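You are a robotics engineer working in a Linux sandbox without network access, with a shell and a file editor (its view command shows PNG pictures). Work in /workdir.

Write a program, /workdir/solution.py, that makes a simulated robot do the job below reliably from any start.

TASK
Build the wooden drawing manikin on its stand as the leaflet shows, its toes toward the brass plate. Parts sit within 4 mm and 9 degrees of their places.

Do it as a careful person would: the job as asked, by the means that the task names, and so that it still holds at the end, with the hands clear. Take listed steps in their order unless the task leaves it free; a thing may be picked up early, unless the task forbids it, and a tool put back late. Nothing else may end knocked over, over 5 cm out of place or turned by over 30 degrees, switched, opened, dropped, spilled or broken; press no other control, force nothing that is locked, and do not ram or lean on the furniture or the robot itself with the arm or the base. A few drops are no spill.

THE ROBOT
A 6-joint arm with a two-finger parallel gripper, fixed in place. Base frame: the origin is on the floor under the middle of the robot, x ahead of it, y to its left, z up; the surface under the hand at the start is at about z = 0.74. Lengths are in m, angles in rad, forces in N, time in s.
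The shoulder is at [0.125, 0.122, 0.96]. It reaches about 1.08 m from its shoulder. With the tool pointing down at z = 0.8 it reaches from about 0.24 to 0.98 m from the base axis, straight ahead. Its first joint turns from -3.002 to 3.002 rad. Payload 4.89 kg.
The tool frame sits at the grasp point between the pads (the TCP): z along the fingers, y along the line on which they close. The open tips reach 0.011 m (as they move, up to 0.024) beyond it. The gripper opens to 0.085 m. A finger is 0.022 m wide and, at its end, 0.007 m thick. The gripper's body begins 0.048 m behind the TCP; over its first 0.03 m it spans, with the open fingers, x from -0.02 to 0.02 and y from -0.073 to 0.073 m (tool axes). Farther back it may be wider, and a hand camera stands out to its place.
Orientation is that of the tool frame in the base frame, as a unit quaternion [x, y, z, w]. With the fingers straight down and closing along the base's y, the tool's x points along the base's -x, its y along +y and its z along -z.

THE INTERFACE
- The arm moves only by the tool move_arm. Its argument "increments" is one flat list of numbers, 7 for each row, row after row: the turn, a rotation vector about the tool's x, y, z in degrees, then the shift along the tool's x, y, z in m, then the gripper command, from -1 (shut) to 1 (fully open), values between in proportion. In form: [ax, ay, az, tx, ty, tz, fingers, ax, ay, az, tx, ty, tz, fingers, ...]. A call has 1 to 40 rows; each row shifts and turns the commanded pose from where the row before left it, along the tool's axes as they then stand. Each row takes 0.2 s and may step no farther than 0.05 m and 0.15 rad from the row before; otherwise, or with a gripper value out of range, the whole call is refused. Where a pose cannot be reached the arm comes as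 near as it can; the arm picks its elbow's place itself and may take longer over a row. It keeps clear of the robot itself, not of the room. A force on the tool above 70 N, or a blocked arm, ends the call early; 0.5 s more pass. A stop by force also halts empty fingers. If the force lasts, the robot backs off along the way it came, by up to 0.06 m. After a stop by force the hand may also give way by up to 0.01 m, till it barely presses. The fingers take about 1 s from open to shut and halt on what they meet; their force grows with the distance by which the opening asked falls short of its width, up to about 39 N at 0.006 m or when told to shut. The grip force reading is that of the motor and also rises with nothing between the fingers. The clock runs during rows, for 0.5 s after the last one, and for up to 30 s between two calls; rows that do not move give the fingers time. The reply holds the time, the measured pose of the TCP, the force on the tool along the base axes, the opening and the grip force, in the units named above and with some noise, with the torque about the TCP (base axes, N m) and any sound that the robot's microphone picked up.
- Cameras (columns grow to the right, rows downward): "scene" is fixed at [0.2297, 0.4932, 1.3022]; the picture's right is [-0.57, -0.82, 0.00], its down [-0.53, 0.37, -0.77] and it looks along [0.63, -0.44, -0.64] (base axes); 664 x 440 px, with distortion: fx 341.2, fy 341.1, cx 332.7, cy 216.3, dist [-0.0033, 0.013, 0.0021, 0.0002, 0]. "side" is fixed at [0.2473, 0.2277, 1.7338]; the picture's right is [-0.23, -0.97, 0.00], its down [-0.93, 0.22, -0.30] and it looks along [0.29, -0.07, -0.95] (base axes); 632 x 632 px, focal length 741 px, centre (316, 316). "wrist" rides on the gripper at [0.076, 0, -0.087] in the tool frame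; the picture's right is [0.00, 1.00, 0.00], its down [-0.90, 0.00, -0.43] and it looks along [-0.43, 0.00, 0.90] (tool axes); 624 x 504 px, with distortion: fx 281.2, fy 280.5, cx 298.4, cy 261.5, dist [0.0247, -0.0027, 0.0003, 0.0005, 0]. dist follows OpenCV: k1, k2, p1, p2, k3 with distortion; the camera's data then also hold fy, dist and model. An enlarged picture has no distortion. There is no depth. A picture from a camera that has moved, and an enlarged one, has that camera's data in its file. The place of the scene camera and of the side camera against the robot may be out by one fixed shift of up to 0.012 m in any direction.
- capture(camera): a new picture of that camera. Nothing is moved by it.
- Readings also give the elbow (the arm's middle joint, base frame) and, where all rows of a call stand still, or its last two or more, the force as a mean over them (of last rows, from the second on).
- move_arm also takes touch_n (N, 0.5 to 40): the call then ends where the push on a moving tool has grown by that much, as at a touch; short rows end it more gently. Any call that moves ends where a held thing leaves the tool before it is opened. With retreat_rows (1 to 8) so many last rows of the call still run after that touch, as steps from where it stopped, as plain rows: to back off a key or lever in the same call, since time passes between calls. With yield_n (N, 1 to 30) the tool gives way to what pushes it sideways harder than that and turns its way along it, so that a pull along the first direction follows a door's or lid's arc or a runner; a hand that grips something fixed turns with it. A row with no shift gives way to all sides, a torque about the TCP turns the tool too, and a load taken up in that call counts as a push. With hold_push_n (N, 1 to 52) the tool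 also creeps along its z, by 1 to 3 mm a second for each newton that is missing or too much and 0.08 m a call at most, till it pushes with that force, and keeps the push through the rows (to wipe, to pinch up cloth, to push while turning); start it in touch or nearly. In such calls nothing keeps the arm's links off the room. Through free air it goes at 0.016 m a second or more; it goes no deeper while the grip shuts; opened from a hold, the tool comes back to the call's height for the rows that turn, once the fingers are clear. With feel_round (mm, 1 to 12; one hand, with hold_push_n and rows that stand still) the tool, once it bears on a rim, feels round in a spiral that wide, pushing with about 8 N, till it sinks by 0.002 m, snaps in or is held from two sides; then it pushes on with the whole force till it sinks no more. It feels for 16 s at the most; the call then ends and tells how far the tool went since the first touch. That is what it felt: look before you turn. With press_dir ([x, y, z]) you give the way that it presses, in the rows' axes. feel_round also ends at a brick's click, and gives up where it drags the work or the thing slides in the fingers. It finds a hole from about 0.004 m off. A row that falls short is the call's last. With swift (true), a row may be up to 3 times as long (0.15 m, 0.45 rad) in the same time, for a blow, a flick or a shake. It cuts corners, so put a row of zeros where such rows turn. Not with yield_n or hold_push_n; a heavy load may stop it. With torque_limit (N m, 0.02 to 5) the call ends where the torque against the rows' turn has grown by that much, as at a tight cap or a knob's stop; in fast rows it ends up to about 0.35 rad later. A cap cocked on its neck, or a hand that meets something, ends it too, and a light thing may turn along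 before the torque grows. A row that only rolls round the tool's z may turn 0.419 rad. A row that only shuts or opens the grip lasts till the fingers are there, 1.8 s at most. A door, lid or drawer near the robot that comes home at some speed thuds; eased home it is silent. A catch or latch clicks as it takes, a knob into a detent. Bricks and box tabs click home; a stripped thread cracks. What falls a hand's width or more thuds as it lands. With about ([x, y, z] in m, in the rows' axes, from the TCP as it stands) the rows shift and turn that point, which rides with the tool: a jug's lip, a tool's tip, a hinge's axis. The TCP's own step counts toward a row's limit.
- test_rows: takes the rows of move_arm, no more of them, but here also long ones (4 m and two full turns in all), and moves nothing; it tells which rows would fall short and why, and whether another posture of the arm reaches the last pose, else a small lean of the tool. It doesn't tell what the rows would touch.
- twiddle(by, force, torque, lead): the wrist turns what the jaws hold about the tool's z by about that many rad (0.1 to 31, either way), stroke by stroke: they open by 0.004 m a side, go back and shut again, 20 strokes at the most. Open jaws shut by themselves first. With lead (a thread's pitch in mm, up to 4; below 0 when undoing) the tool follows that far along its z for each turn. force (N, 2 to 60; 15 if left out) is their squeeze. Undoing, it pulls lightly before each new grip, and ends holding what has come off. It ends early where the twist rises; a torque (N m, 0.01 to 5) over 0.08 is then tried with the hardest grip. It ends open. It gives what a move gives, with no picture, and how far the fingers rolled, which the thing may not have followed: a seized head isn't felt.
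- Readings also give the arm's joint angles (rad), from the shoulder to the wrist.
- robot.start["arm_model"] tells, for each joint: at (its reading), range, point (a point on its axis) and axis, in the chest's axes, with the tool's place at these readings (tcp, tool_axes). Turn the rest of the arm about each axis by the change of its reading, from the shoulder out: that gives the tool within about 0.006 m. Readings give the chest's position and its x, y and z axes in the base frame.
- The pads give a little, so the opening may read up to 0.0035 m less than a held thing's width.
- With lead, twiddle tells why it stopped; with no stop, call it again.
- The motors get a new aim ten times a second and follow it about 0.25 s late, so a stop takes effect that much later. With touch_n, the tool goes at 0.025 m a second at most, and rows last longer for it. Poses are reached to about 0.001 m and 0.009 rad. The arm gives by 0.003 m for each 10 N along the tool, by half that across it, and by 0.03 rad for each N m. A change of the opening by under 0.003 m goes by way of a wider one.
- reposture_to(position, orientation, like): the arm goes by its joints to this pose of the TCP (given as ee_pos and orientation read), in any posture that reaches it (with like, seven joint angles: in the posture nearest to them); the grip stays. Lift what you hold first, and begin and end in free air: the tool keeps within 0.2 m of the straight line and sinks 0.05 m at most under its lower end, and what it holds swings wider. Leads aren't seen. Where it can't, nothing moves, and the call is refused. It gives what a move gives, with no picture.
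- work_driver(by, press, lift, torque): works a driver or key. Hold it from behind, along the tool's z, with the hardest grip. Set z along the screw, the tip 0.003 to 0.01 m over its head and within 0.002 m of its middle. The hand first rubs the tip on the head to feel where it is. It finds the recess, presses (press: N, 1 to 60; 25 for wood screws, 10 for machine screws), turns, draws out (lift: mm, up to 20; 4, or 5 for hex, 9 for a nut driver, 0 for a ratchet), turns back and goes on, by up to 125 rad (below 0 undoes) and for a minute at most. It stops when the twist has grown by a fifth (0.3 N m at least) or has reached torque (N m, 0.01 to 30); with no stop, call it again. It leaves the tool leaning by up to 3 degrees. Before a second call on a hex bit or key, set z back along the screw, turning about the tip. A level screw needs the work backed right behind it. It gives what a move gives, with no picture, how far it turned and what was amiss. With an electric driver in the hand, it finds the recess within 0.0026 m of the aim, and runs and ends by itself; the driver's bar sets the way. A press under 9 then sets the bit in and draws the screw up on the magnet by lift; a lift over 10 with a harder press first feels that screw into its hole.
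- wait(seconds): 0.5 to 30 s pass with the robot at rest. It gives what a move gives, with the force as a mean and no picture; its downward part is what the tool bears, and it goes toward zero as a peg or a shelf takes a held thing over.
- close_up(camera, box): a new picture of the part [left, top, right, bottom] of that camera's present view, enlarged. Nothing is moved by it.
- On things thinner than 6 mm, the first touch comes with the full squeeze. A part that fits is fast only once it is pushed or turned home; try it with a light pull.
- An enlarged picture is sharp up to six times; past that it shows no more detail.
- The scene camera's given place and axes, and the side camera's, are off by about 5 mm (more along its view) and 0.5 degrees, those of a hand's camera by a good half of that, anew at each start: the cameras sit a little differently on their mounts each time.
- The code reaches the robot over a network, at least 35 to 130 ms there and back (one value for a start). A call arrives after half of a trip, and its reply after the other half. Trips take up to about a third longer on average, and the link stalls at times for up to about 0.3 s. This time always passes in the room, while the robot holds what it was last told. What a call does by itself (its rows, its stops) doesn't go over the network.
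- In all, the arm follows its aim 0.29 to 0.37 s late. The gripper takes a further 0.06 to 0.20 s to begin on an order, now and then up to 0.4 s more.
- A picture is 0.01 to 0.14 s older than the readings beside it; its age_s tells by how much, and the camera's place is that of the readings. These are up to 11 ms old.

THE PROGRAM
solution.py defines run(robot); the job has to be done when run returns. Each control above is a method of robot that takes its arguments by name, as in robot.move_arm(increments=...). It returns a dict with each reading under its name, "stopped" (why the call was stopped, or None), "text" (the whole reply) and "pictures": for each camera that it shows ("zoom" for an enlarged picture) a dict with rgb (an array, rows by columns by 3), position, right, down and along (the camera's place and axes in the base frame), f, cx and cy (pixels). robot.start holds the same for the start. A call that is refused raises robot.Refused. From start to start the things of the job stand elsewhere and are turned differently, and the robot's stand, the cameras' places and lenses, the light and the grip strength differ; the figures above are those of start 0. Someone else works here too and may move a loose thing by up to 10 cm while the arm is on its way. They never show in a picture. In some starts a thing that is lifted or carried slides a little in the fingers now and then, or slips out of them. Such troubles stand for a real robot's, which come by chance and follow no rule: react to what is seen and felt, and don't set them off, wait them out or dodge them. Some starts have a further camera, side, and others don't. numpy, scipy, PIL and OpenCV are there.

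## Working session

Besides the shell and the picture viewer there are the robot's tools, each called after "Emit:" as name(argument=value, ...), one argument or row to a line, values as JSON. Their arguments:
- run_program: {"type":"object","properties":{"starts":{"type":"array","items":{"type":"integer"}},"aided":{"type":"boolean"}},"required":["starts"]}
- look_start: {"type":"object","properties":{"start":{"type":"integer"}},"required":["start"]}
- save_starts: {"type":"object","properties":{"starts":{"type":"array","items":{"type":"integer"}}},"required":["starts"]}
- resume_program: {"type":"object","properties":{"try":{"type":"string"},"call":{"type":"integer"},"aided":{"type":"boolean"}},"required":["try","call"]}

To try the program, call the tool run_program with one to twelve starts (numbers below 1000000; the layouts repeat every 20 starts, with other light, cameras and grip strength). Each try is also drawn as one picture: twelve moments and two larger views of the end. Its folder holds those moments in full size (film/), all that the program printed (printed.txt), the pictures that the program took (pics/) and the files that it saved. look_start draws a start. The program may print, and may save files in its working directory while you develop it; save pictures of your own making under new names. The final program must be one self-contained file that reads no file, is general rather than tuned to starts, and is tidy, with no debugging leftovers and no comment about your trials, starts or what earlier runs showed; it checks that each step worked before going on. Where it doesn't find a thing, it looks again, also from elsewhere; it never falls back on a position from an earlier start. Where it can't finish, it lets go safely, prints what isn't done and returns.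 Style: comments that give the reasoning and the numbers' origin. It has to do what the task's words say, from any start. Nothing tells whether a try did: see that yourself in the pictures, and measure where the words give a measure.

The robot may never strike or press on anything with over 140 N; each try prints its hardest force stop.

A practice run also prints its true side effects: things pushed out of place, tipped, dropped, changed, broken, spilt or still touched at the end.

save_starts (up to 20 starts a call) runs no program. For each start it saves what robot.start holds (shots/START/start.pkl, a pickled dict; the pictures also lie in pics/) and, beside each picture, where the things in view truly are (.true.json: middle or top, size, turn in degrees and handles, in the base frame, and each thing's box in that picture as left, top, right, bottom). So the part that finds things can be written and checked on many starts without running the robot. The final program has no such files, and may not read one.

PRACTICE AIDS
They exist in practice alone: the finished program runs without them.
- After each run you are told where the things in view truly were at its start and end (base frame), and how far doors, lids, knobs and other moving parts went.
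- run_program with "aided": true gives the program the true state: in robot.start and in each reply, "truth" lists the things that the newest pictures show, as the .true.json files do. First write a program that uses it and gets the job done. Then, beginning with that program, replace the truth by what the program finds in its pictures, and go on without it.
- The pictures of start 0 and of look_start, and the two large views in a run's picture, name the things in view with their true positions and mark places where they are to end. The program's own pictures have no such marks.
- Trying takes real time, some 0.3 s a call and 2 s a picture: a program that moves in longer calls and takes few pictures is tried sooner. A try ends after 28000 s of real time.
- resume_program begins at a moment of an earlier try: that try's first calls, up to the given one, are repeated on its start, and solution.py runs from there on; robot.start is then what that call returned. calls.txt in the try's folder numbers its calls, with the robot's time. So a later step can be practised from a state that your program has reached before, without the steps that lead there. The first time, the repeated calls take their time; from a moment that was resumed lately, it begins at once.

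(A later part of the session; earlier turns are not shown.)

```bash
cd /workdir; cat src/d_shapes.py src/f_plan.py
```

```text
# ---------------------------------------------------------------- the shapes of the kit
# The sizes were measured from enlarged pictures, to about 0.1 mm. A part's origin is the mouth of its
# socket, its z is up as it sits in the manikin, its x runs from shoulder to shoulder, the toes point to -y.

class Piece:
    """A convex piece of a thing. Edges are looked for only between pieces of different colour."""

    def __init__(self, points, colour):
        self.points, self.colour = np.asarray(points, float), colour
        self.hull = ConvexHull(self.points)
        _, distinct = np.unique(np.round(self.hull.equations, 4), axis=0, return_index=True)
        self.planes = self.hull.equations[distinct]
        self.middle = (self.points.min(0) + self.points.max(0)) / 2
        self.radius = np.linalg.norm(self.points - self.middle, axis=1).max()

    def entry(self, origin, rays):
        """How far along each ray it is entered; infinite for a miss."""
        slope = rays @ self.planes[:, :3].T
        reach = -(self.planes[:, :3] @ origin + self.planes[:, 3]) / np.where(slope == 0, 1e-12, slope)
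        enter = np.where(slope < 0, reach, -np.inf).max(1)
        leave = np.where(slope >= 0, reach, np.inf).min(1)
        return np.where((enter < leave) & (enter > 0), enter, np.inf)

    def skin(self, spacing):
        """Points all over its surface, about spacing apart."""
        points = []
        for corners in self.points[self.hull.simplices]:
            count = int(np.ceil(1.5 * np.linalg.norm(corners - np.roll(corners, 1, 0), axis=1).max() / spacing))
            i, j = np.triu_indices(count + 1)
            points.append(np.c_[i, j - i, count - j] / count @ corners)
        points = np.vstack([self.points] + points)
        return points[np.unique(np.floor(points / spacing), axis=0, return_index=True)[1]]


class Shape:
    def __init__(self, pieces, spacing=2.5):
        self.pieces = pieces
        self.corners = np.vstack([piece.points for piece in pieces])
        self.cloud = np.vstack([piece.skin(spacing) for piece in pieces])
        self.low, self.high = self.corners.min(0), self.corners.max(0)
        self.middle, self.radius = (self.low + self.high) / 2, np.linalg.norm(self.high - self.low) / 2
        volumes = [piece.hull.volume for piece in pieces]
        self.mass_centre = np.average([piece.points.mean(0) for piece in pieces], axis=0, weights=volumes)


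def turned(rings, colour="wood", at=np.eye(4), sides=32, squareness=2.0):
    """A piece through rings (z, radius) or (z, half width, half depth)."""
    angle = np.arange(sides) * 2 * np.pi / sides
    c, s = np.cos(angle), np.sin(angle)
    scale = (abs(c) ** squareness + abs(s) ** squareness) ** (-1 / squareness)
    points = [np.c_[ring[1] * c * scale, ring[-1] * s * scale, np.full(sides, ring[0])] for ring in rings]
    return Piece(moved(at, np.vstack(points)), colour)


def block(rings, colour="wood", at=np.eye(4)):
    """A piece through rectangles (z, half width, half depth)."""
    return Piece(moved(at, [(i * x, j * y, z) for z, x, y in rings for i in (1, -1) for j in (1, -1)]), colour)


def peg(z, x=0):
    return turned([(z - 1, 3), (z + 8.2, 3), (z + 10, 1.6)], at=shift(x, 0, 0), sides=16)


def slot(z):
    return block([(z - 0.1, 2.25, 5.25), (z + 0.02, 2.25, 5.25)], "hole")


def sideways(z):
    return shift(0, 0, z) @ about("y", 90)


def stand_shape():
    pieces = [turned([(0, 70), (16, 70), (20, 65)], "dark", shift(0, -6, 0), sides=48),
              block([(20, 19.7, 5.7), (20.6, 19.7, 5.7)], "brass", shift(0, -56, 0)),
              block([(20, 2, 5), (229, 2, 5), (233, 0.6, 3)], "steel")]
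    for x in (-16, 16):
        pieces += [block([(20, 4, 6), (24, 4, 6), (26, 3.3, 5.3)], at=shift(x, -19, 0)),
                   turned([(20, 3), (48, 3), (50, 1.6)], "steel", shift(x, 0, 0), sides=16)]
    return Shape(pieces, 3.0)


def chest_shape():
    pieces = [turned([(0, 18.9, 12.1), (13.9, 24.2, 14.2), (33.1, 28.7, 16.65), (39.2, 28.8, 16.95),
                      (46.2, 25.3, 15)], squareness=2.6),
              turned([(46, 6.7), (57.15, 6.7)]), peg(57.15)]
    for side in (-1, 1):
        pieces += [turned([(23.3, 4.3), (26, 8.4), (29.7, 10.36), (34.07, 10.96)], at=shift(42 * side, 0, 0)),
                   block([(32, 4, 2.77), (42.6, 4, 2.77), (44.1, 3, 1.77)], at=shift(42 * side, 0, 0)),
                   turned([(25 * side, 4.5), (35 * side, 4.5)], at=sideways(29.2), sides=16)]
    return Shape(pieces)


LEAFLET_LEAN = np.tan(np.radians(30))


def leaflet_shape():
    """An A3 page that leans back toward +y from the middle of its foot, and its prop: a tent with open ends."""
    sides = [((0, 7), (148.5, 264), "paper"), ((150, 262), (191, 0), "none"), ((1, 0), (191, 0), "none")]
    return Shape([Piece([(x, y + d, z + d) for x in (-210, 210) for y, z in ends for d in (0, 1)], colour)
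                  for *ends, colour in sides], 8.0)


SOLE = [(4.8, 11.8), (8.8, 6.9), (10.8, -27.1), (5.75, -34.9)]
SHAPES = {
    "stand": stand_shape(),
    "foot": Shape([Piece([(side * x, y, z) for x, y in SOLE for side in (1, -1) for z in (0, 11.7)], "wood"),
                   turned([(11, 6), (13.5, 8), (16.4, 8.5), (18.9, 8.06), (20, 7.05)]),
                   turned([(19.9, 3.2), (20.02, 3.2)], "hole", sides=16)]),
    "shin": Shape([turned([(0, 7.3), (3, 7.5), (33.4, 9.7), (44.3, 9.2), (46.1, 7.1)]),
                   turned([(46, 6.3), (49, 8.76), (52.5, 9.83), (56.1, 9.15), (58, 7.6)]), peg(58)]),
    "thigh": Shape([turned([(0, 9.27), (3.2, 9.98), (38.1, 12.36), (46.2, 11.25), (48.3, 8.7)]),
                    turned([(48.2, 7.5), (51.35, 10.08), (54.4, 11.02), (58.3, 10), (60, 8.14)], "dark"), peg(60)]),
    "pelvis": Shape([turned([(0, 28.1, 14.7), (2.8, 28.7, 16.06), (11.2, 28.95, 16.1), (24, 25.2, 14),
                             (28, 19.7, 10.9)], squareness=2.6), slot(28)]),
    "waist ball": Shape([turned([(0, 9.6), (3.7, 12.1), (9, 13.2), (14, 12.15), (18, 9.5)]), slot(18)]),
    "chest": chest_shape(),
    "head": Shape([turned([(0, 7.17), (4.5, 10.26), (12.4, 12.8), (21.85, 14.3), (30, 13.45), (36, 10.54),
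                           (39.2, 6), (40, 2.5)])]),
    "upper arm": Shape([turned([(0, 10.5), (2.7, 10.96), (8.2, 10.4), (11.95, 8.4), (13.7, 6.35), (15.66, 1.64)]),
                        turned([(8, 5.8), (16, 7.5), (36, 7.5), (47, 5.64)], at=sideways(7.62), sides=24),
                        turned([(0, 5.1), (3.1, 7.5), (8.4, 8.33), (14.57, 6.6)], at=shift(52, 0, 0)),
                        peg(14.57, 52)]),
    "forearm": Shape([turned([(0, 6.9), (2, 7.06), (13.9, 7.43), (33.8, 5.83), (35.9, 3.93)]),
                      turned([(35.8, 3.3), (38.3, 5.25), (40.8, 3.65)]),
                      turned([(40.8, 4.2, 2.8), (45.7, 7.8, 3.7), (52.7, 8.5, 3.7), (60.9, 7, 2.9), (65, 3, 1.06)],
                             sides=24)]),
    "rack": Shape([block([(0, 90, 60), (12, 90, 60)], "blue")], 4.0),
    "leaflet": leaflet_shape(),
}


EITHER_WAY, ROUND = (0, 180), range(0, 360, 15)
# The turns about its own z after which a part looks and fits the same.
ALIKE = {"foot": [0], "shin": ROUND, "thigh": ROUND, "pelvis": EITHER_WAY, "waist ball": EITHER_WAY,
         "chest": EITHER_WAY, "head": ROUND, "upper arm": [0], "forearm": EITHER_WAY}


# The ways in which a part can lie: which of its axes is then roughly up. Its first is the way that it sits.
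LYING = {"foot": ["+z", "+x", "-x", "-z"], "shin": ["+z", "+y"], "thigh": ["+z", "+y"], "pelvis": ["+z", "+y", "-z"],
         "waist ball": ["+z", "+y", "+x"], "chest": ["+z", "+y"], "head": ["+z", "+y"],
         "upper arm": ["+z", "+y", "-y"], "forearm": ["+z", "+y"]}


@functools.cache
def rests(kind):
    """The poses in which a part lies still on the plane z = 0, its centre of mass over the origin."""
    shape, poses = SHAPES[kind], []
    corners = shape.corners - shape.mass_centre
    for sign, axis in LYING[kind]:
        up = np.eye(3)["xyz".index(axis)] * (1 if sign == "+" else -1)
        pose = frame(Rotation.align_vectors([[0, 0, 1]], [up])[0].as_matrix())
        for _ in range(100):   # tip it by half degrees for as long as that lowers it more than a facet's edge would
            pose = max([shift(0, 0, 0.002) @ pose] + [about(tip, angle) @ pose for tip in "xy" for angle in (-0.5, 0.5)],
                       key=lambda tipped: moved(tipped, corners)[:, 2].min())
            pose[:3, 3] = 0
        poses.append(shift(0, 0, -moved(pose, corners)[:, 2].min()) @ pose @ shift(*-shape.mass_centre))
    return poses


# Let go with this tilt, a part drops into its rest: about half the angle at which it would tip the other way.
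RIGHTS_ITSELF = {"foot": 27, "pelvis": 25, "waist ball": 22, "upper arm": 25, "chest": 10, "head": 8}


def landings(kind, rest):
    """The poses on the plane z = 0 in which a part may be let go so as to end in rest."""
    tilt = RIGHTS_ITSELF.get(kind)
    poses = [rest] + [rest @ about(axis, sign * tilt) for axis in "xy" for sign in (1, -1) if tilt and abs(rest[2, "xy".index(axis)]) < 0.5]
    return [shift(0, 0, -moved(pose, SHAPES[kind].corners)[:, 2].min()) @ pose for pose in poses]


class Thing:
    """A shape at a pose in the base frame."""

    def __init__(self, kind, pose):
        self.kind, self.shape, self.pose = kind, SHAPES[kind], pose

    @property
    def middle(self):
        return moved(self.pose, self.shape.middle)

    @property
    def corners(self):
        return moved(self.pose, self.shape.corners)


def fingertip(gap):
    """How far the tips reach beyond the TCP: the fingers swing on links 57.5 mm long, from 11 mm when open."""
    return np.sqrt(57.5 ** 2 - (gap / 2 - 5.5) ** 2) - 33


def hand_boxes(gap):
    """The hand as boxes (low corner, high corner) in the tool frame, for its half at y > 0."""
    tip, pad = fingertip(gap), gap / 2
    return np.array([[(-11, pad, tip - 38), (11, pad + 7.5, tip)],                  # pad
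                     [(-11, pad + 5, tip - 38), (11, pad + 13, tip - 8)],           # back of the finger
                     [(-14, pad + 1, tip - 55), (14, pad + 31, tip - 36)],          # knuckle
                     [(-20, pad / 2 + 3, -70), (20, pad + 16, tip - 48)],           # inner link
                     [(-14, pad, -95), (14, 56 + 0.4 * pad, tip - 55)],             # outer link
                     [(-20, -1, -95), (20, 40, -48)],                               # palm
                     [(-38, -1, -175), (38, 42, -78)],                              # body
                     [(-56, -1, -128), (-30, 20, -78)],                             # box on its back
                     [(30, -1, -140), (102, 20, -80)]])                             # camera and bracket


@functools.cache
def finger_pieces(gap):
    """What of the hand its own camera can see, a little oversize."""
    pieces = []
    for low, high in hand_boxes(gap)[:6] + np.array([[-1], [1]]):
        corners = np.array(list(itertools.product(*zip(low, high))))
        pieces += [Piece(corners * [1, side, 1], "hand") for side in (1, -1)]
    return pieces

# ---------------------------------------------------------------- keeping clear of things

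FAR = 30.0          # clearances are worked out only up to this
CARRY_HEIGHT = 80   # on its way the hand stays this far over the table: over the tallest loose part, wherever it is
CARRY_STEP = 20     # for each row of 0.2 s with a part in the fingers
CUBE = np.array(list(itertools.product((-1, 1), repeat=3)))


def box_distance(points, boxes):
    """The least distance from any of the points to any of the boxes (low corner, high corner)."""
    points = points[np.all((points > boxes[:, 0].min(0) - FAR) & (points < boxes[:, 1].max(0) + FAR), axis=1)]
    if not len(points):
        return FAR
    outside = np.maximum(np.maximum(boxes[:, :1] - points, points - boxes[:, 1:]), 0)
    return min(FAR, np.sqrt((outside ** 2).sum(2).min()))


def segment_distance(points, a, b):
    share = np.clip((points - a) @ (b - a) / ((b - a) @ (b - a)), 0, 1)
    return np.linalg.norm(points - a - share[..., None] * (b - a), axis=-1)


def box_corners(boxes):
    return (boxes.mean(1)[:, None] + CUBE * (boxes[:, 1:] - boxes[:, :1]) / 2).reshape(-1, 3)


def hand_corners(tool, gap, load=None):
    """The corners of the boxes round the hand and its load, in the base frame."""
    half = box_corners(hand_boxes(gap))
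    return moved(tool, np.vstack([half, half * (1, -1, 1)] + ([moved(load.grip, box_corners(load.box))] if load else [])))


def hand_bottom(tool, gap, load=None):
    return hand_corners(tool, gap, load)[:, 2].min()


class Load:
    """A part in the fingers: grip is its pose in the tool frame."""

    def __init__(self, thing, grip, gap):
        self.thing, self.grip, self.gap = thing, grip, gap
        self.likeness = None
        self.box = np.array([[thing.shape.low, thing.shape.high]])


class Room:
    """What is known to stand on the table, and ways for the arm between those things."""

    def __init__(self, kin):
        self.kin = kin
        self.table = 740.0   # as the robot's description gives it, till the stand has been measured
        self.things = []
        self.built = []      # of these, the stand and what is on it
        self.stand = self.rack = self.leaflet = None

    def clearance(self, tool, gap, load=None, but=None, going_up=False):
        """The room left round arm, hand and load; negative out of reach. With going_up, what is lower doesn't count."""
        q = self.kin.joints(tool)
        if q is None:
            return -1.0
        links, boxes, bottom = self.kin.chain(q)[1], hand_boxes(gap), hand_bottom(tool, gap, load)
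        # The robot keeps hand and wrist about 200 mm from its own column, and would fall short of such a pose.
        column = moved(tool, [(0, 0, 0), (100, 0, -100), (0, 0, -self.kin.hand)]) - self.kin.chest[:3, 3]
        if np.hypot(column[:, 0], column[:, 1]).min() < 215 or hand_bottom(tool, gap) < self.table + 0.5:
            return -1.0
        least = FAR
        if self.leaflet:
            # The wall may be right behind the leaflet's prop, and need not be quite parallel to it.
            ends = [moved(tool, (60, 0, -110))] + [end for link in links[2:] for end in link[:2]]
            least = min(least, 170 - 45 - moved(inverse(self.leaflet.pose), ends)[:, 1].max())
        for thing in self.things:
            if thing is but or (load and thing is load.thing):
                continue
            middle, reach = thing.middle, thing.shape.radius + FAR
            near_links = [link for link in links if segment_distance(middle, *link[:2]) < reach + link[2]]
            if not near_links and np.linalg.norm(middle - moved(tool, (0, 0, -60))) > reach + 135:
                continue
            cloud = moved(thing.pose, thing.shape.cloud)
            if going_up:
                cloud = cloud[cloud[:, 2] > bottom - 0.8]
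            if not len(cloud):
                continue
            points = moved(inverse(tool), cloud)
            if load:
                least = min(least, box_distance(moved(inverse(load.grip), points), load.box))
            points[:, 1] = np.abs(points[:, 1])
            least = min(least, box_distance(points, boxes))
            for a, b, radius in near_links:
                least = min(least, segment_distance(cloud[::3], a, b).min() - radius - 10)
        return least

    def keeps_off(self, tool, gap):
        """Whether the hand would be clear of the stand even if someone had shifted it by 100 mm."""
        points = hand_corners(tool, gap) - self.stand.pose[:3, 3]
        built = np.vstack([thing.corners for thing in self.built]) - self.stand.pose[:3, 3]
        built = built[built[:, 2] > points[:, 2].min() - 15]
        if not len(built):
            return True
        points = points[points[:, 2] < built[:, 2].max() + 15]
        return np.hypot(points[:, 0], points[:, 1]).min() > np.hypot(built[:, 0], built[:, 1]).max() + 115

    def passable(self, tool, gap, load=None):
        return hand_bottom(tool, gap, load) > self.table + CARRY_HEIGHT - 5 and self.clearance(tool, gap, load) > 18

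    def way_out(self, corners, gap, load, step):
        """The poses through corners, of which the first may be close to things and the last is in open space; or None.
        A pause at each corner keeps the lagging arm from cutting it."""
        if not self.passable(corners[-1], gap, load):
            return None
        left = self.clearance(corners[0], gap, load, going_up=True)
        least, poses = np.clip(left / 2, 0.5, 10), [corners[0]]
        grace = 25 if left < 1 else 0   # the way that it has to get clear of what it touches at first
        for a, b in zip(corners, corners[1:]):
            length, gone = apart(a, b)[0], 0
            while gone < length - 1:
                # Steps of little more than the room that is left can't jump the rod.
                gone = min(length, gone + max(left, 0) + 3)
                left = self.clearance(shift(*(b - a)[:3, 3] * gone / length) @ a, gap, load, going_up=b[2, 3] > a[2, 3] - 1)
                if left <= (least if gone > grace else -0.5):
                    return None
            if length > 1:
                poses, grace = poses + line(a, b, step) + [b] * 2, 0
        return poses

    def exits(self, pose, top, gap):
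        """Ways for the empty hand from pose to open space at the height top: straight up, or first a little away
        from the stand; and then as far from the stand as is needed."""
        away = unit((moved(pose, (0, 0, -80)) - self.stand.pose[:3, 3]) * (1, 1, 0) + 1e-6)
        inward = unit((self.kin.chest[:3, 3] - pose[:3, 3]) * (1, 1, 0))
        for aside in (pose, shift(*away * 60) @ pose):
            # Far out, the arm gets higher only by drawing in.
            lifts = [shift(*inward * distance + (0, 0, max(0, top - pose[2, 3]))) @ aside for distance in range(0, 200, 20)]
            raised = next((lift for lift in lifts if self.kin.joints(lift) is not None), pose)
            outs = [shift(*away * distance) @ raised for distance in range(0, 240, 30)]
            outside = next((out for out in outs if self.keeps_off(out, gap)), None)
            way = outside is not None and self.way_out([pose, aside, raised, outside], gap, None, 45)
            if way:
                yield way

    def swings(self, a, b):
        """Ways from a to b: one swing of the joints, or two that go wider round the robot's column."""
        direct = self.kin.swing(a, b, 45)
        if direct:
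            yield direct
            middle = direct[len(direct) // 2]
            middle = shift(*unit((middle[:3, 3] - self.kin.chest[:3, 3]) * (1, 1, 0)) * 130) @ middle
            halves = self.kin.swing(a, middle, 45), self.kin.swing(middle, b, 45)
            if all(halves):
                yield halves[0] + halves[1]

    def routes(self, start, goal, gaps):
        """Clear ways for the empty hand, the lowest first. Each is two lists of poses: through open space, and in
        to the goal. gaps are the fingers' openings for the two."""
        for top in np.arange(min(start[2, 3], goal[2, 3]), self.table + 560, 35):
            outs = list(self.exits(start, top, gaps[0]))
            ins = list(self.exits(goal, top, gaps[1])) if outs else []
            for out, back in itertools.product(outs, ins):
                for across in self.swings(out[-1], back[-1]):
                    if all(self.keeps_off(pose, gaps[0]) and self.passable(pose, gaps[0]) for pose in across):
                        yield out[1:] + across, back[-2::-1]

    def glide(self, a, b, via, load):
        """Clear poses that take the load level and straight from a over the points via to b; or None.
        The hand turns as in a swing of the joints."""
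        qa, qb, middle = self.kin.joints(a), self.kin.joints(b), moved(load.grip, load.thing.shape.middle)
        corners = np.array([moved(a, middle)[:2], *via, moved(b, middle)[:2]])
        lengths = np.r_[0, np.cumsum(np.linalg.norm(np.diff(corners, axis=0), axis=1))]
        count = max(len(self.kin.swing(a, b, 45)), int(lengths[-1] / CARRY_STEP) + 1)
        bottom, poses = hand_bottom(a, load.gap, load), [a]
        for share in np.arange(1, count + 1) / count:
            turn = frame(self.kin.chain(qa + (qb - qa) * share)[0][:3, :3])
            place = [np.interp(share * lengths[-1], lengths, values) for values in corners.T] - moved(turn, middle)[:2]
            pose = shift(*place, bottom - hand_bottom(turn, load.gap, load)) @ turn
            if not self.passable(pose, load.gap, load) or np.abs(self.kin.joints(pose) - self.kin.joints(poses[-1])).max() > 0.5:
                return None
            poses += line(poses[-1], pose, 1.5 * CARRY_STEP)
        return poses[1:]

    def carries(self, start, goal, load):
        """Clear ways with a part in the fingers, as routes gives them. A part that falls from high up or near the
        table's front edge ends on the floor, so those come first that are low, short and not in front of the stand."""
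        gap, stand = load.gap, self.stand.pose[:2, 3]
        front = -self.leaflet.pose[:2, 1]
        around = [moved(about("z", angle), (1, 0, 0))[:2] for angle in range(0, 360, 30)]
        offsets = [np.zeros(2)] + [way * distance for distance in (50, 100, 160) for way in around]
        vias = [[]] + [[stand + way * distance] for distance in (90, 130, 180) for way in around]
        bottoms = [hand_bottom(pose, gap, load) for pose in (start, goal)]

        def corners(end, top, offset):
            """From the start (0) or the goal (1): up and then aside, or aside and then down."""
            pose, rise = (start, goal)[end], top - bottoms[end]
            return [pose, shift(0, 0, rise) @ pose if rise > 30 else shift(*offset, 0) @ pose, shift(*offset, rise) @ pose]

        @functools.cache
        def way_out(end, top, index):
            pose, corner, last = corners(end, top, offsets[index])
            under = shift(*offsets[index], 0) @ pose   # for a hand that has an arm of the manikin over it
            return self.way_out([pose, corner, last], gap, load, CARRY_STEP) \
                or index and self.way_out([pose, under, last], gap, load, CARRY_STEP)

        def risk(points):
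            points = np.array(points)
            weights = points[:, 2] - self.table + 2 * np.maximum(0, (points[:, :2] - stand) @ front)
            return np.linalg.norm(np.diff(points, axis=0), axis=1) @ (weights[1:] + weights[:-1])

        plans = []
        for top in [self.table + CARRY_HEIGHT + more for more in (0, 40, 100, 170, 240, 320)] + bottoms:
            out = next(filter(None, (way_out(0, top, index) for index in range(len(offsets)))), None)
            for index, offset in enumerate(offsets if out else []):
                last = [pose[:3, 3] for pose in corners(1, top, offset)[::-1]]
                plans += [(risk([start[:3, 3], out[-1][:3, 3], *[(*point, last[0][2]) for point in via], *last]),
                           out, top, index, via) for via in vias]
        for _, out, top, index, via in sorted(plans, key=lambda plan: plan[0]):
            back = way_out(1, top, index)
            across = back and self.glide(out[-1], back[-1], via, load)
            if across:
                yield out[1:] + across, back[-2::-1]


# ---------------------------------------------------------------- choosing a grip

def across(*headings):
    """Frames whose y is a closing line square to a part's z, at these headings; with none given, at any."""
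    return [about("z", heading + 90) for heading in headings or range(0, 180, 15)]


ENDWISE = [about("x", 90)]   # along a part's z: good only for moving one that has fallen over out into the open
# Where a part may be gripped: (the point between the pads, its width there, the closing lines, a cost).
# Flat or long faces come first, as they turn a part square to the pads and keep it from tipping. No grip on a foot
# has its socket off the closing line: the push on the pin would swing it round between the pads.
GRIP_SITES = {
    "foot": [((0, -11.55, 8), 46.7, across(90), 0), ((0, -11.55, 2.5), 46.7, across(90), 30),
             ((0, 0, 16.4), 17, across(*range(45, 150, 15)), 45), ((0, 0, 10), 20, ENDWISE, 40)],
    "shin": [((0, 0, 43), 19.6, across(), 0), ((0, 0, 34), 68, ENDWISE, 60)],
    "thigh": [((0, 0, 36), 24.7, across(), 0), ((0, 0, 35), 70, ENDWISE, 60)],
    "pelvis": [((0, 0, 9), 32.2, across(90), 0), ((0, 0, 9), 57.9, across(0), 40), ((0, 0, 14), 28, ENDWISE, 0)],
    "waist ball": [((0, 0, 9), 26.4, across(90), 0), ((0, 0, 9), 26.4, across(), 20), ((0, 0, 9), 18, ENDWISE, 0)],
    "chest": [((0, 0, 35), 33.9, across(90), 0), ((0, 0, 52), 13.4, across(0), 90), ((0, 0, 33.6), 67.2, ENDWISE, 60)],
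    "head": [((0, 0, 22), 28.6, across(), 0), ((0, 0, 20), 40, ENDWISE, 40)],
    "upper arm": [((26, 0, 7.6), 15, across(90), 0), ((0, 0, 6), 21.9, across(75, 90, 105), 30),
                  ((24.7, 0, 7), 71.3, across(0), 70), ((26, 0, 7.6), 15, ENDWISE, 0)],
    "forearm": [((0, 0, 22), 14.9, across(90), 0), ((0, 0, 22), 14.9, across(60, 75, 105, 120), 10),
                ((0, 0, 16), 14.9, across(), 40), ((0, 0, 32.5), 65, [about("x", 85.5), about("x", 94.5)], 60)],   # it lies aslant by 4.5
}
PITCHES = sorted({*range(-180, 180, 10), *range(-135, 180, 90), -35, 35})
TIP_CLEARANCE = 1.8   # of the fingertips over what a part stands on: the arm's 1 mm of error, and some to spare


class Grip:
    """A way to hold a part: tool is the TCP's pose in the part's frame."""

    def __init__(self, tool, width, cost):
        self.tool, self.width, self.cost = tool, width, cost


def pad_spots(width):
    """Where on the pads a site may lie, as (cost, x, z) in the tool frame, the best first. Their middle, 5 mm beyond
    the TCP, holds best; but near the table only their lower corner gets to the site."""
    spots = []
    for x, inset in itertools.product((0, -3, 3, -6, 6, -8, 8, -10, 10), np.arange(1, fingertip(width) - 5)):
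        z, cost = fingertip(width) - inset, 0.1 * x ** 2 + 12 * max(0, 3 - min(inset, 11 - abs(x)))
        spots.append((np.hypot(2 * x, z - 5) + cost / 3, cost, x, z))
    return [spot[1:] for spot in sorted(spots)]


def grips(thing, end):
    """All the grips that suit a part both as it lies and in the pose end, whatever stands around it."""
    shape, poses = thing.shape, (thing.pose, end)
    ups = np.array([pose[2, :3] for pose in poses])
    for site, width, lines, cost in GRIP_SITES[thing.kind]:
        boxes, heights = hand_boxes(width + 2), (ups @ (site - shape.corners).T).max(1)
        corners, spots = hand_corners(np.eye(4), width - 2), np.array(pad_spots(width))
        for closing, side, pitch in itertools.product(lines, (0, 180), PITCHES):
            incline = np.abs(ups @ closing[:3, 1]).max()
            if incline > 0.6:
                continue
            turn = closing @ pointing(side, pitch)
            tool_ups = ups @ turn[:3, :3]
            slants = np.degrees(np.arccos(np.clip(-tool_ups[:, 2], -1, 1)))
            if slants.max() > 52:
                continue
            lifts = TIP_CLEARANCE - heights - (tool_ups @ corners.T).min(1)
            extra, taken = 0.015 * np.mean(slants ** 2) + 150 * incline, []
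            for spot_cost, x, z in spots[np.all(spots[:, 1:] @ tool_ups[:, ::2].T <= -lifts, axis=1)]:
                if any(np.hypot(x - other_x, z - other_z) < 7 for other_x, other_z in taken):
                    continue
                tool = shift(*site) @ turn @ shift(-x, 0, -z)
                points = moved(inverse(tool), shape.cloud)
                points[:, 1] = np.abs(points[:, 1])
                if box_distance(points, boxes[:3]) > 0.2 and box_distance(points, boxes[3:]) > 2.5:
                    yield Grip(tool, width, cost + extra + spot_cost + 25 * bool(taken))
                    # Only a part that has fallen over may lie where there is room just for the pads' tips or edges.
                    if lean_of(thing.pose) < 5:
                        break
                    taken.append((x, z))


@functools.cache
def pushes():
    """Poses in which the shut fingers can push along x, their lowest edge or corner at the origin; the steepest first.
    They never lean back, as they would then ride up on the part."""
    poses = []
    for tilt, side in [(0, 0), *itertools.product((20, 35, 50), (0, 90, -90, 45, -45))]:
        for spin in (0, 180, 90, 270):
            turn = pointing(side, tilt) @ about("z", side + spin)
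            tips = moved(turn, CUBE * (11, 8, 0) + (0, 0, fingertip(0)))
            poses.append(shift(*-tips[tips[:, 2] < tips[:, 2].min() + 1].mean(0)) @ turn)
    return poses


def along_pads(tool, rise):
    """The pose higher by rise that open fingers get to without touching what is between them."""
    way = (0, 0, 1) - tool[2, 1] * tool[:3, 1]
    return shift(*way * rise / way[2]) @ tool


def crowding(clearance):
    """The cost of little room: 2 mm is the least that the arm's error allows, 12 mm is as good as free."""
    return 100 * np.exp(-clearance / 3.5) if clearance > 2 else np.inf
```

```bash
cd /workdir; cat src/i_hand.py
```

```text
# ---------------------------------------------------------------- handling parts

SLACK = 9.0        # the fingers open this much wider than a part to go round it or to let it go
SHUT = 1 - SLACK   # the width of a grip for which they stay all but shut
SHOVE = 60         # the stroke that pushes a part out of a gap: about a limb's length


class Handler(Lookout):
    """Chooses grips, and picks parts up, carries them and sets them down."""

    def __init__(self, robot):
        super().__init__(robot)
        self.misses = []   # poses of the tool at which something has failed

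    def free_spots(self, room_needed):
        """Places on the table with that much room round them, in among the things and so well inside its edges."""
        room = self.room
        things = [thing for thing in room.things if not (self.load and thing is self.load.thing)]
        corners = [thing.middle for thing in things] + [moved(room.leaflet.pose, (x, -60, 0)) for x in (-200, 0, 200)]
        spots = [a * t + b * (1 - t) for a, b in itertools.combinations(corners, 2) for t in (0.2, 0.35, 0.5, 0.65, 0.8)]
        cloud = np.vstack([moved(thing.pose, thing.shape.cloud[::5])[:, :2] for thing in things])
        free = []
        for spot in sorted(spots, key=lambda spot: np.linalg.norm((spot - room.stand.middle)[:2])):
            if np.linalg.norm(cloud - spot[:2], axis=1).min() > room_needed \
                    and all(np.linalg.norm(other[:2] - spot[:2]) > 50 for other in free):
                free.append(np.r_[spot[:2], room.table])
        return free

    def resting_places(self, kind, count):
        """Frames on the table, turned every way, in which there is room for a part."""
        return [upright(spot, yaw) for spot in self.free_spots(SHAPES[kind].radius + 30)[:count] for yaw in range(0, 360, 30)]

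    # ------------------------------------------------------------ choosing

    def room_cost(self, tool, width, thing, leeway=0):
        """The cost of having the hand at tool, shut on thing and open round it; infinite where it can't be."""
        if lean_of(tool @ about("x", 180)) > 56:
            return np.inf
        there, above = self.room.kin.joints(tool), self.room.kin.joints(along_pads(tool, 70))
        if there is None or above is None:
            return np.inf
        cost = 0
        for rise, gap in ((0, width + SLACK), (0, width), (30, width + SLACK), (70, width + SLACK)):
            cost = max(cost, crowding(self.room.clearance(along_pads(tool, rise), gap, but=thing, going_up=True) + leeway))
            if cost == np.inf:
                return cost
        tried = sum(np.hypot(*(tool - miss)[:2, 3]) < 20 and apart(tool, miss)[1] < 25 for miss in self.misses)
        # Near the ends of their ranges, the elbow and the last joint would leave no room for corrections.
        return cost + 60 * tried + 200 * max(0, there[2] - 2.55, above[2] - 2.55) + 20 * max(0, abs(above[5]) - 2.6)

    def best_grip(self, thing, ends):
        """The best (cost, grip, end) for taking thing to one of the poses in ends, or None."""
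        joints, known, best = self.room.kin.joints, {}, None

        def cost_at(tool, width):
            key = (np.round(tool, 2) + 0.0).tobytes()
            if key not in known:
                known[key] = self.room_cost(tool, width, thing)
            return known[key]

        for grip in sorted(grips(thing, ends[0]), key=lambda grip: grip.cost) if ends else []:
            if best and grip.cost >= best[0]:
                break
            start = thing.pose @ grip.tool
            cost = grip.cost + cost_at(start, grip.width)
            if cost == np.inf or (best and cost >= best[0]):
                continue
            for end in ends:
                total = cost + cost_at(end @ grip.tool, grip.width)
                if total < np.inf:
                    total += np.abs(joints(end @ grip.tool) - joints(start)).max()
                    if best is None or total < best[0]:
                        best = total, grip, end
        return best

    def best_end(self, ends):
        """The one of ends to which the part, as it lies in the fingers, is best taken; or None.
        The grip is known by now, so 1 mm less of room will do."""
        load, joints = self.load, self.room.kin.joints
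        costs = [self.room_cost(end @ inverse(load.grip), load.gap, load.thing, 1) for end in ends]
        costs = [cost + 3 * np.abs(joints(end @ inverse(load.grip)) - self.arm.joints).max()
                 if cost < np.inf else cost for cost, end in zip(costs, ends)]
        return ends[np.argmin(costs)] if min(costs, default=np.inf) < np.inf else None

    def last_grips(self, kind, goal, thing=None):
        """The grips on an upright part that suit the pose goal, as (cost, grip), the best first."""
        found = [(grip.cost + self.room_cost(goal @ grip.tool, grip.width, thing), grip)
                 for grip in grips(Thing(kind, np.eye(4)), goal)]
        return sorted(found, key=lambda pair: pair[0])

    def halfway(self, thing, goal):
        """For a part that can't be taken straight to goal: a (cost, grip, end) that sets it down in the open, as
        near to upright as can be, and so turned that a good grip can take it on from there."""
        kind = thing.kind
        # Near the stand if it can be, but there the manikin may be in the arm's way.
        for count, rest in itertools.product((4, 14), sorted(rests(kind), key=lean_of)):
            onward = [(grip.cost, grip) for better in rests(kind) if lean_of(better) < lean_of(rest) - 30
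                      for end in landings(kind, better) for grip in grips(Thing(kind, rest), end)]
            onward = sorted(onward or self.last_grips(kind, goal, thing), key=lambda pair: pair[0])[:4]
            suitable = [place for place in self.resting_places(kind, count) if any(
                self.room_cost(place @ rest @ grip.tool, grip.width, thing) < 10
                for cost, grip in onward if cost < onward[0][0] + 15)]
            plans = [self.best_grip(thing, [place @ end for place in suitable]) for end in landings(kind, rest)]
            if any(plans):
                return min(filter(None, plans), key=lambda plan: plan[0])
        return None

    def allow_brushing(self, thing):
        """The leaflet is light and gives way to a finger. So if a part lies against it, keep 5 mm less off it."""
        leaflet = self.room.leaflet
        way = min(moved(leaflet.pose, leaflet.shape.cloud) - thing.middle, key=np.linalg.norm)
        if np.linalg.norm(way) < 30:
            leaflet.pose = shift(*unit((leaflet.middle - thing.middle) * (1, 1, 0)) * 5) @ leaflet.pose

    # ------------------------------------------------------------ picking and carrying

    def load_has_slid(self):
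        """Whether the part has slid in the fingers since the last look. If so, put its new grip on record."""
        arm, load = self.arm, self.load
        if arm.gap < load.gap - 6:
            raise Trouble(f"the {load.thing.kind} is no longer held")
        view = self.zoom((moved(arm.pose @ load.grip, load.thing.shape.corners[::3])[:, None] + CUBE * 5).reshape(-1, 3))
        grip = load.likeness.new_grip(view) if load.likeness else load.grip
        if grip is not None:
            load.grip, load.likeness = grip, Likeness(view, arm.mount, load.thing, grip)
        load.thing.pose = arm.pose @ load.grip
        return grip is not None

    def reach(self, goal_now, opening=None):
        """Go to the pose that goal_now() gives. It is asked anew if the stand is shifted or the load slides."""
        arm, room = self.arm, self.room
        for _ in range(8):
            goal = goal_now()
            if self.load and np.all(np.less(apart(arm.aim, goal), (30, 25))):
                across, inward = [], line(arm.aim, goal, 6)
            elif way := self.way_to(goal, opening):
                across, inward = way
            else:
                self.misses.append(goal)
                if np.allclose(goal_now(), goal):
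                    break
                continue
            # The hand stops for a look before it comes near the stand, before it goes in, and at the goal.
            far = len(list(itertools.takewhile(lambda pose: room.keeps_off(pose, arm.gap), across)))
            for leg in (across[:far], across[far:], inward):
                if leg is inward and opening:
                    arm.fingers(opening)
                if leg:
                    arm.travel(leg)
                    slid = self.load and self.load_has_slid()
                    if not room.keeps_off(goal, arm.gap) and self.stand_has_moved() or slid:
                        break
            else:
                return
        raise NoWay("there is no clear way")

    def over(self, thing, grip):
        """The pose above a grip from which the camera sees the part between the open fingers."""
        tool = thing.pose @ grip.tool
        top = max(thing.corners[:, 2].max() + 15, self.room.table + CARRY_HEIGHT)
        return along_pads(tool, top - hand_bottom(tool, grip.width))

    def come_over(self, thing, grip):
        """Go above a grip, and see from there exactly where the part is. Gives the grip's pose."""
        self.reach(lambda: self.over(thing, grip), grip.width + SLACK)
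        fit = self.refit(thing, [self.zoom(thing.corners)], 3)
        if fit.match < 0.55:
            raise Lost(thing, "is not where it was")
        thing.pose = fit.change @ thing.pose
        self.arm.go(self.over(thing, grip))
        return thing.pose @ grip.tool

    def take(self, thing, grip):
        """Take hold of a part where it lies."""
        arm, tool = self.arm, self.come_over(thing, grip)
        above = arm.aim
        blocked = arm.feel(tool, 6)
        if not blocked:
            arm.fingers(0)
        if blocked or abs(arm.gap - grip.width) > 3:
            arm.fingers(grip.width + SLACK)
            arm.go(above, 10)
            raise Lost(thing, "was not caught between the fingers")
        # The pads centre the part between them and turn it square; along them it stays where it stood.
        x, _, z = (inverse(arm.pose) @ tool)[:3, 3]
        self.load = Load(thing, shift(x, 0, z) @ inverse(grip.tool), arm.gap)
        self.load_has_slid()

    def lift(self, height=16):
        """Slowly, which draws a limb off its 10 mm peg on the rack."""
        self.arm.go(shift(0, 0, height) @ self.arm.aim, 4)

    def best_shove(self, thing):
        """For a part that lies where the open fingers can't get round it: a (grip, way) that puts them down shut
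        behind it and pushes it out into the open; or None."""
        room, cloud = self.room, moved(thing.pose, thing.shape.cloud)
        low, high = cloud[:, 2].min(), cloud[:, 2].max()
        around = np.vstack([moved(other.pose, other.shape.cloud) for other in room.things if other is not thing])
        around = KDTree(around[(around[:, 2] > low + 4) & (around[:, 2] < high), :2])

        def merit(course):
            """The room round the part on its way, up to where it would be pushed into something. It should also
            get out from under the manikin, but not toward the table's front edge."""
            gaps = [around.query((cloud[::4] + course[:3, 0] * gone)[:, :2])[0].min() for gone in range(0, SHOVE, 4)]
            gaps = list(itertools.takewhile(lambda gap: gap > min(gaps[0], 4) - 2, gaps))
            out = (thing.middle + course[:3, 0] * 4 * len(gaps) - room.stand.middle)[:2]
            return np.minimum(gaps, 25).sum() + np.linalg.norm(out) - 2 * max(0, -out @ room.leaflet.pose[:2, 1] - 40)

        for course in sorted((about("z", heading) for heading in range(0, 360, 10)), key=merit, reverse=True)[:24]:
            way, ahead = course[:3, 0] * SHOVE, cloud @ course[:3, 0]
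            rear = cloud[ahead < ahead.min() + 2].mean(0)
            heights = np.arange(low + 2.5, cloud[ahead < ahead.min() + 12, 2].max() - 3, 5)
            for height, push, aside, back in itertools.product(heights, pushes(), (0, 5, -5), (11, 17)):
                tool = shift(*rear[:2], height) @ course @ shift(-back, aside, 0) @ push
                if all(self.room_cost(shift(*way * share) @ tool, SHUT, thing if share else None) < 100
                       for share in np.linspace(0, 1, 4)):
                    return Grip(inverse(thing.pose) @ tool, SHUT, 0), way
        return None

    def shove(self, thing, grip, way):
        """No part needs 2 N to slide, so at 4 N it has met something."""
        arm, tool = self.arm, self.come_over(thing, grip)
        above = arm.aim
        if not arm.feel(tool, 4):
            arm.feel(shift(*way) @ tool, 4, 3)
            arm.go(shift(*-unit(way) * 4) @ arm.aim)
        arm.go(shift(0, 0, above[2, 3] - arm.aim[2, 3]) @ arm.aim, 10)

    # ------------------------------------------------------------ setting down

    def let_go(self, end):
        arm, load = self.arm, self.load
        arm.fingers(load.gap + SLACK)
        self.load, load.thing.pose = None, end
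        # Up, till the fingertips are past the part and the camera sees all of it.
        arm.go(along_pads(arm.aim, max(35, load.thing.corners[:, 2].max() + 6 - hand_bottom(arm.aim, arm.gap))), 9)

    def set_down(self, ends):
        """Put the part on the table, in the best of the poses in ends."""
        arm, load, end = self.arm, self.load, None

        def hover():
            nonlocal end
            end = self.best_end(ends)
            if end is None:
                raise NoWay(f"the {load.thing.kind} has slid too far in the fingers")
            return shift(0, 0, 25) @ end @ inverse(load.grip)

        self.reach(hover)
        tool = end @ inverse(load.grip)
        arm.feel(shift(0, 0, -6) @ tool, 2, 2)
        self.let_go(shift(*(arm.pose[:3, 3] - tool[:3, 3]) * (1, 1, 0)) @ end)

    def put_aside(self):
        """Put the part on the table in the most upright way that its grip allows; else just as it hangs.
        If there is no way even to that, put it on what is right below it."""
        arm, thing = self.arm, self.load.thing
        lowest = min(thing.corners[:, 2].min(), hand_bottom(arm.pose, arm.gap) - TIP_CLEARANCE)
        ways = [end for rest in sorted(rests(thing.kind), key=lean_of) for end in landings(thing.kind, rest)]
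        places = self.resting_places(thing.kind, 6)
        for way in ways + [shift(*-thing.middle[:2], -lowest) @ thing.pose]:
            ends = [place @ way for place in places]
            if self.best_end(ends) is not None:
                with contextlib.suppress(NoWay):
                    return self.set_down(ends)
        arm.feel(shift(0, 0, self.room.table - hand_bottom(arm.aim, arm.gap, self.load)) @ arm.aim, 2)
        self.let_go(arm.pose @ self.load.grip)
```

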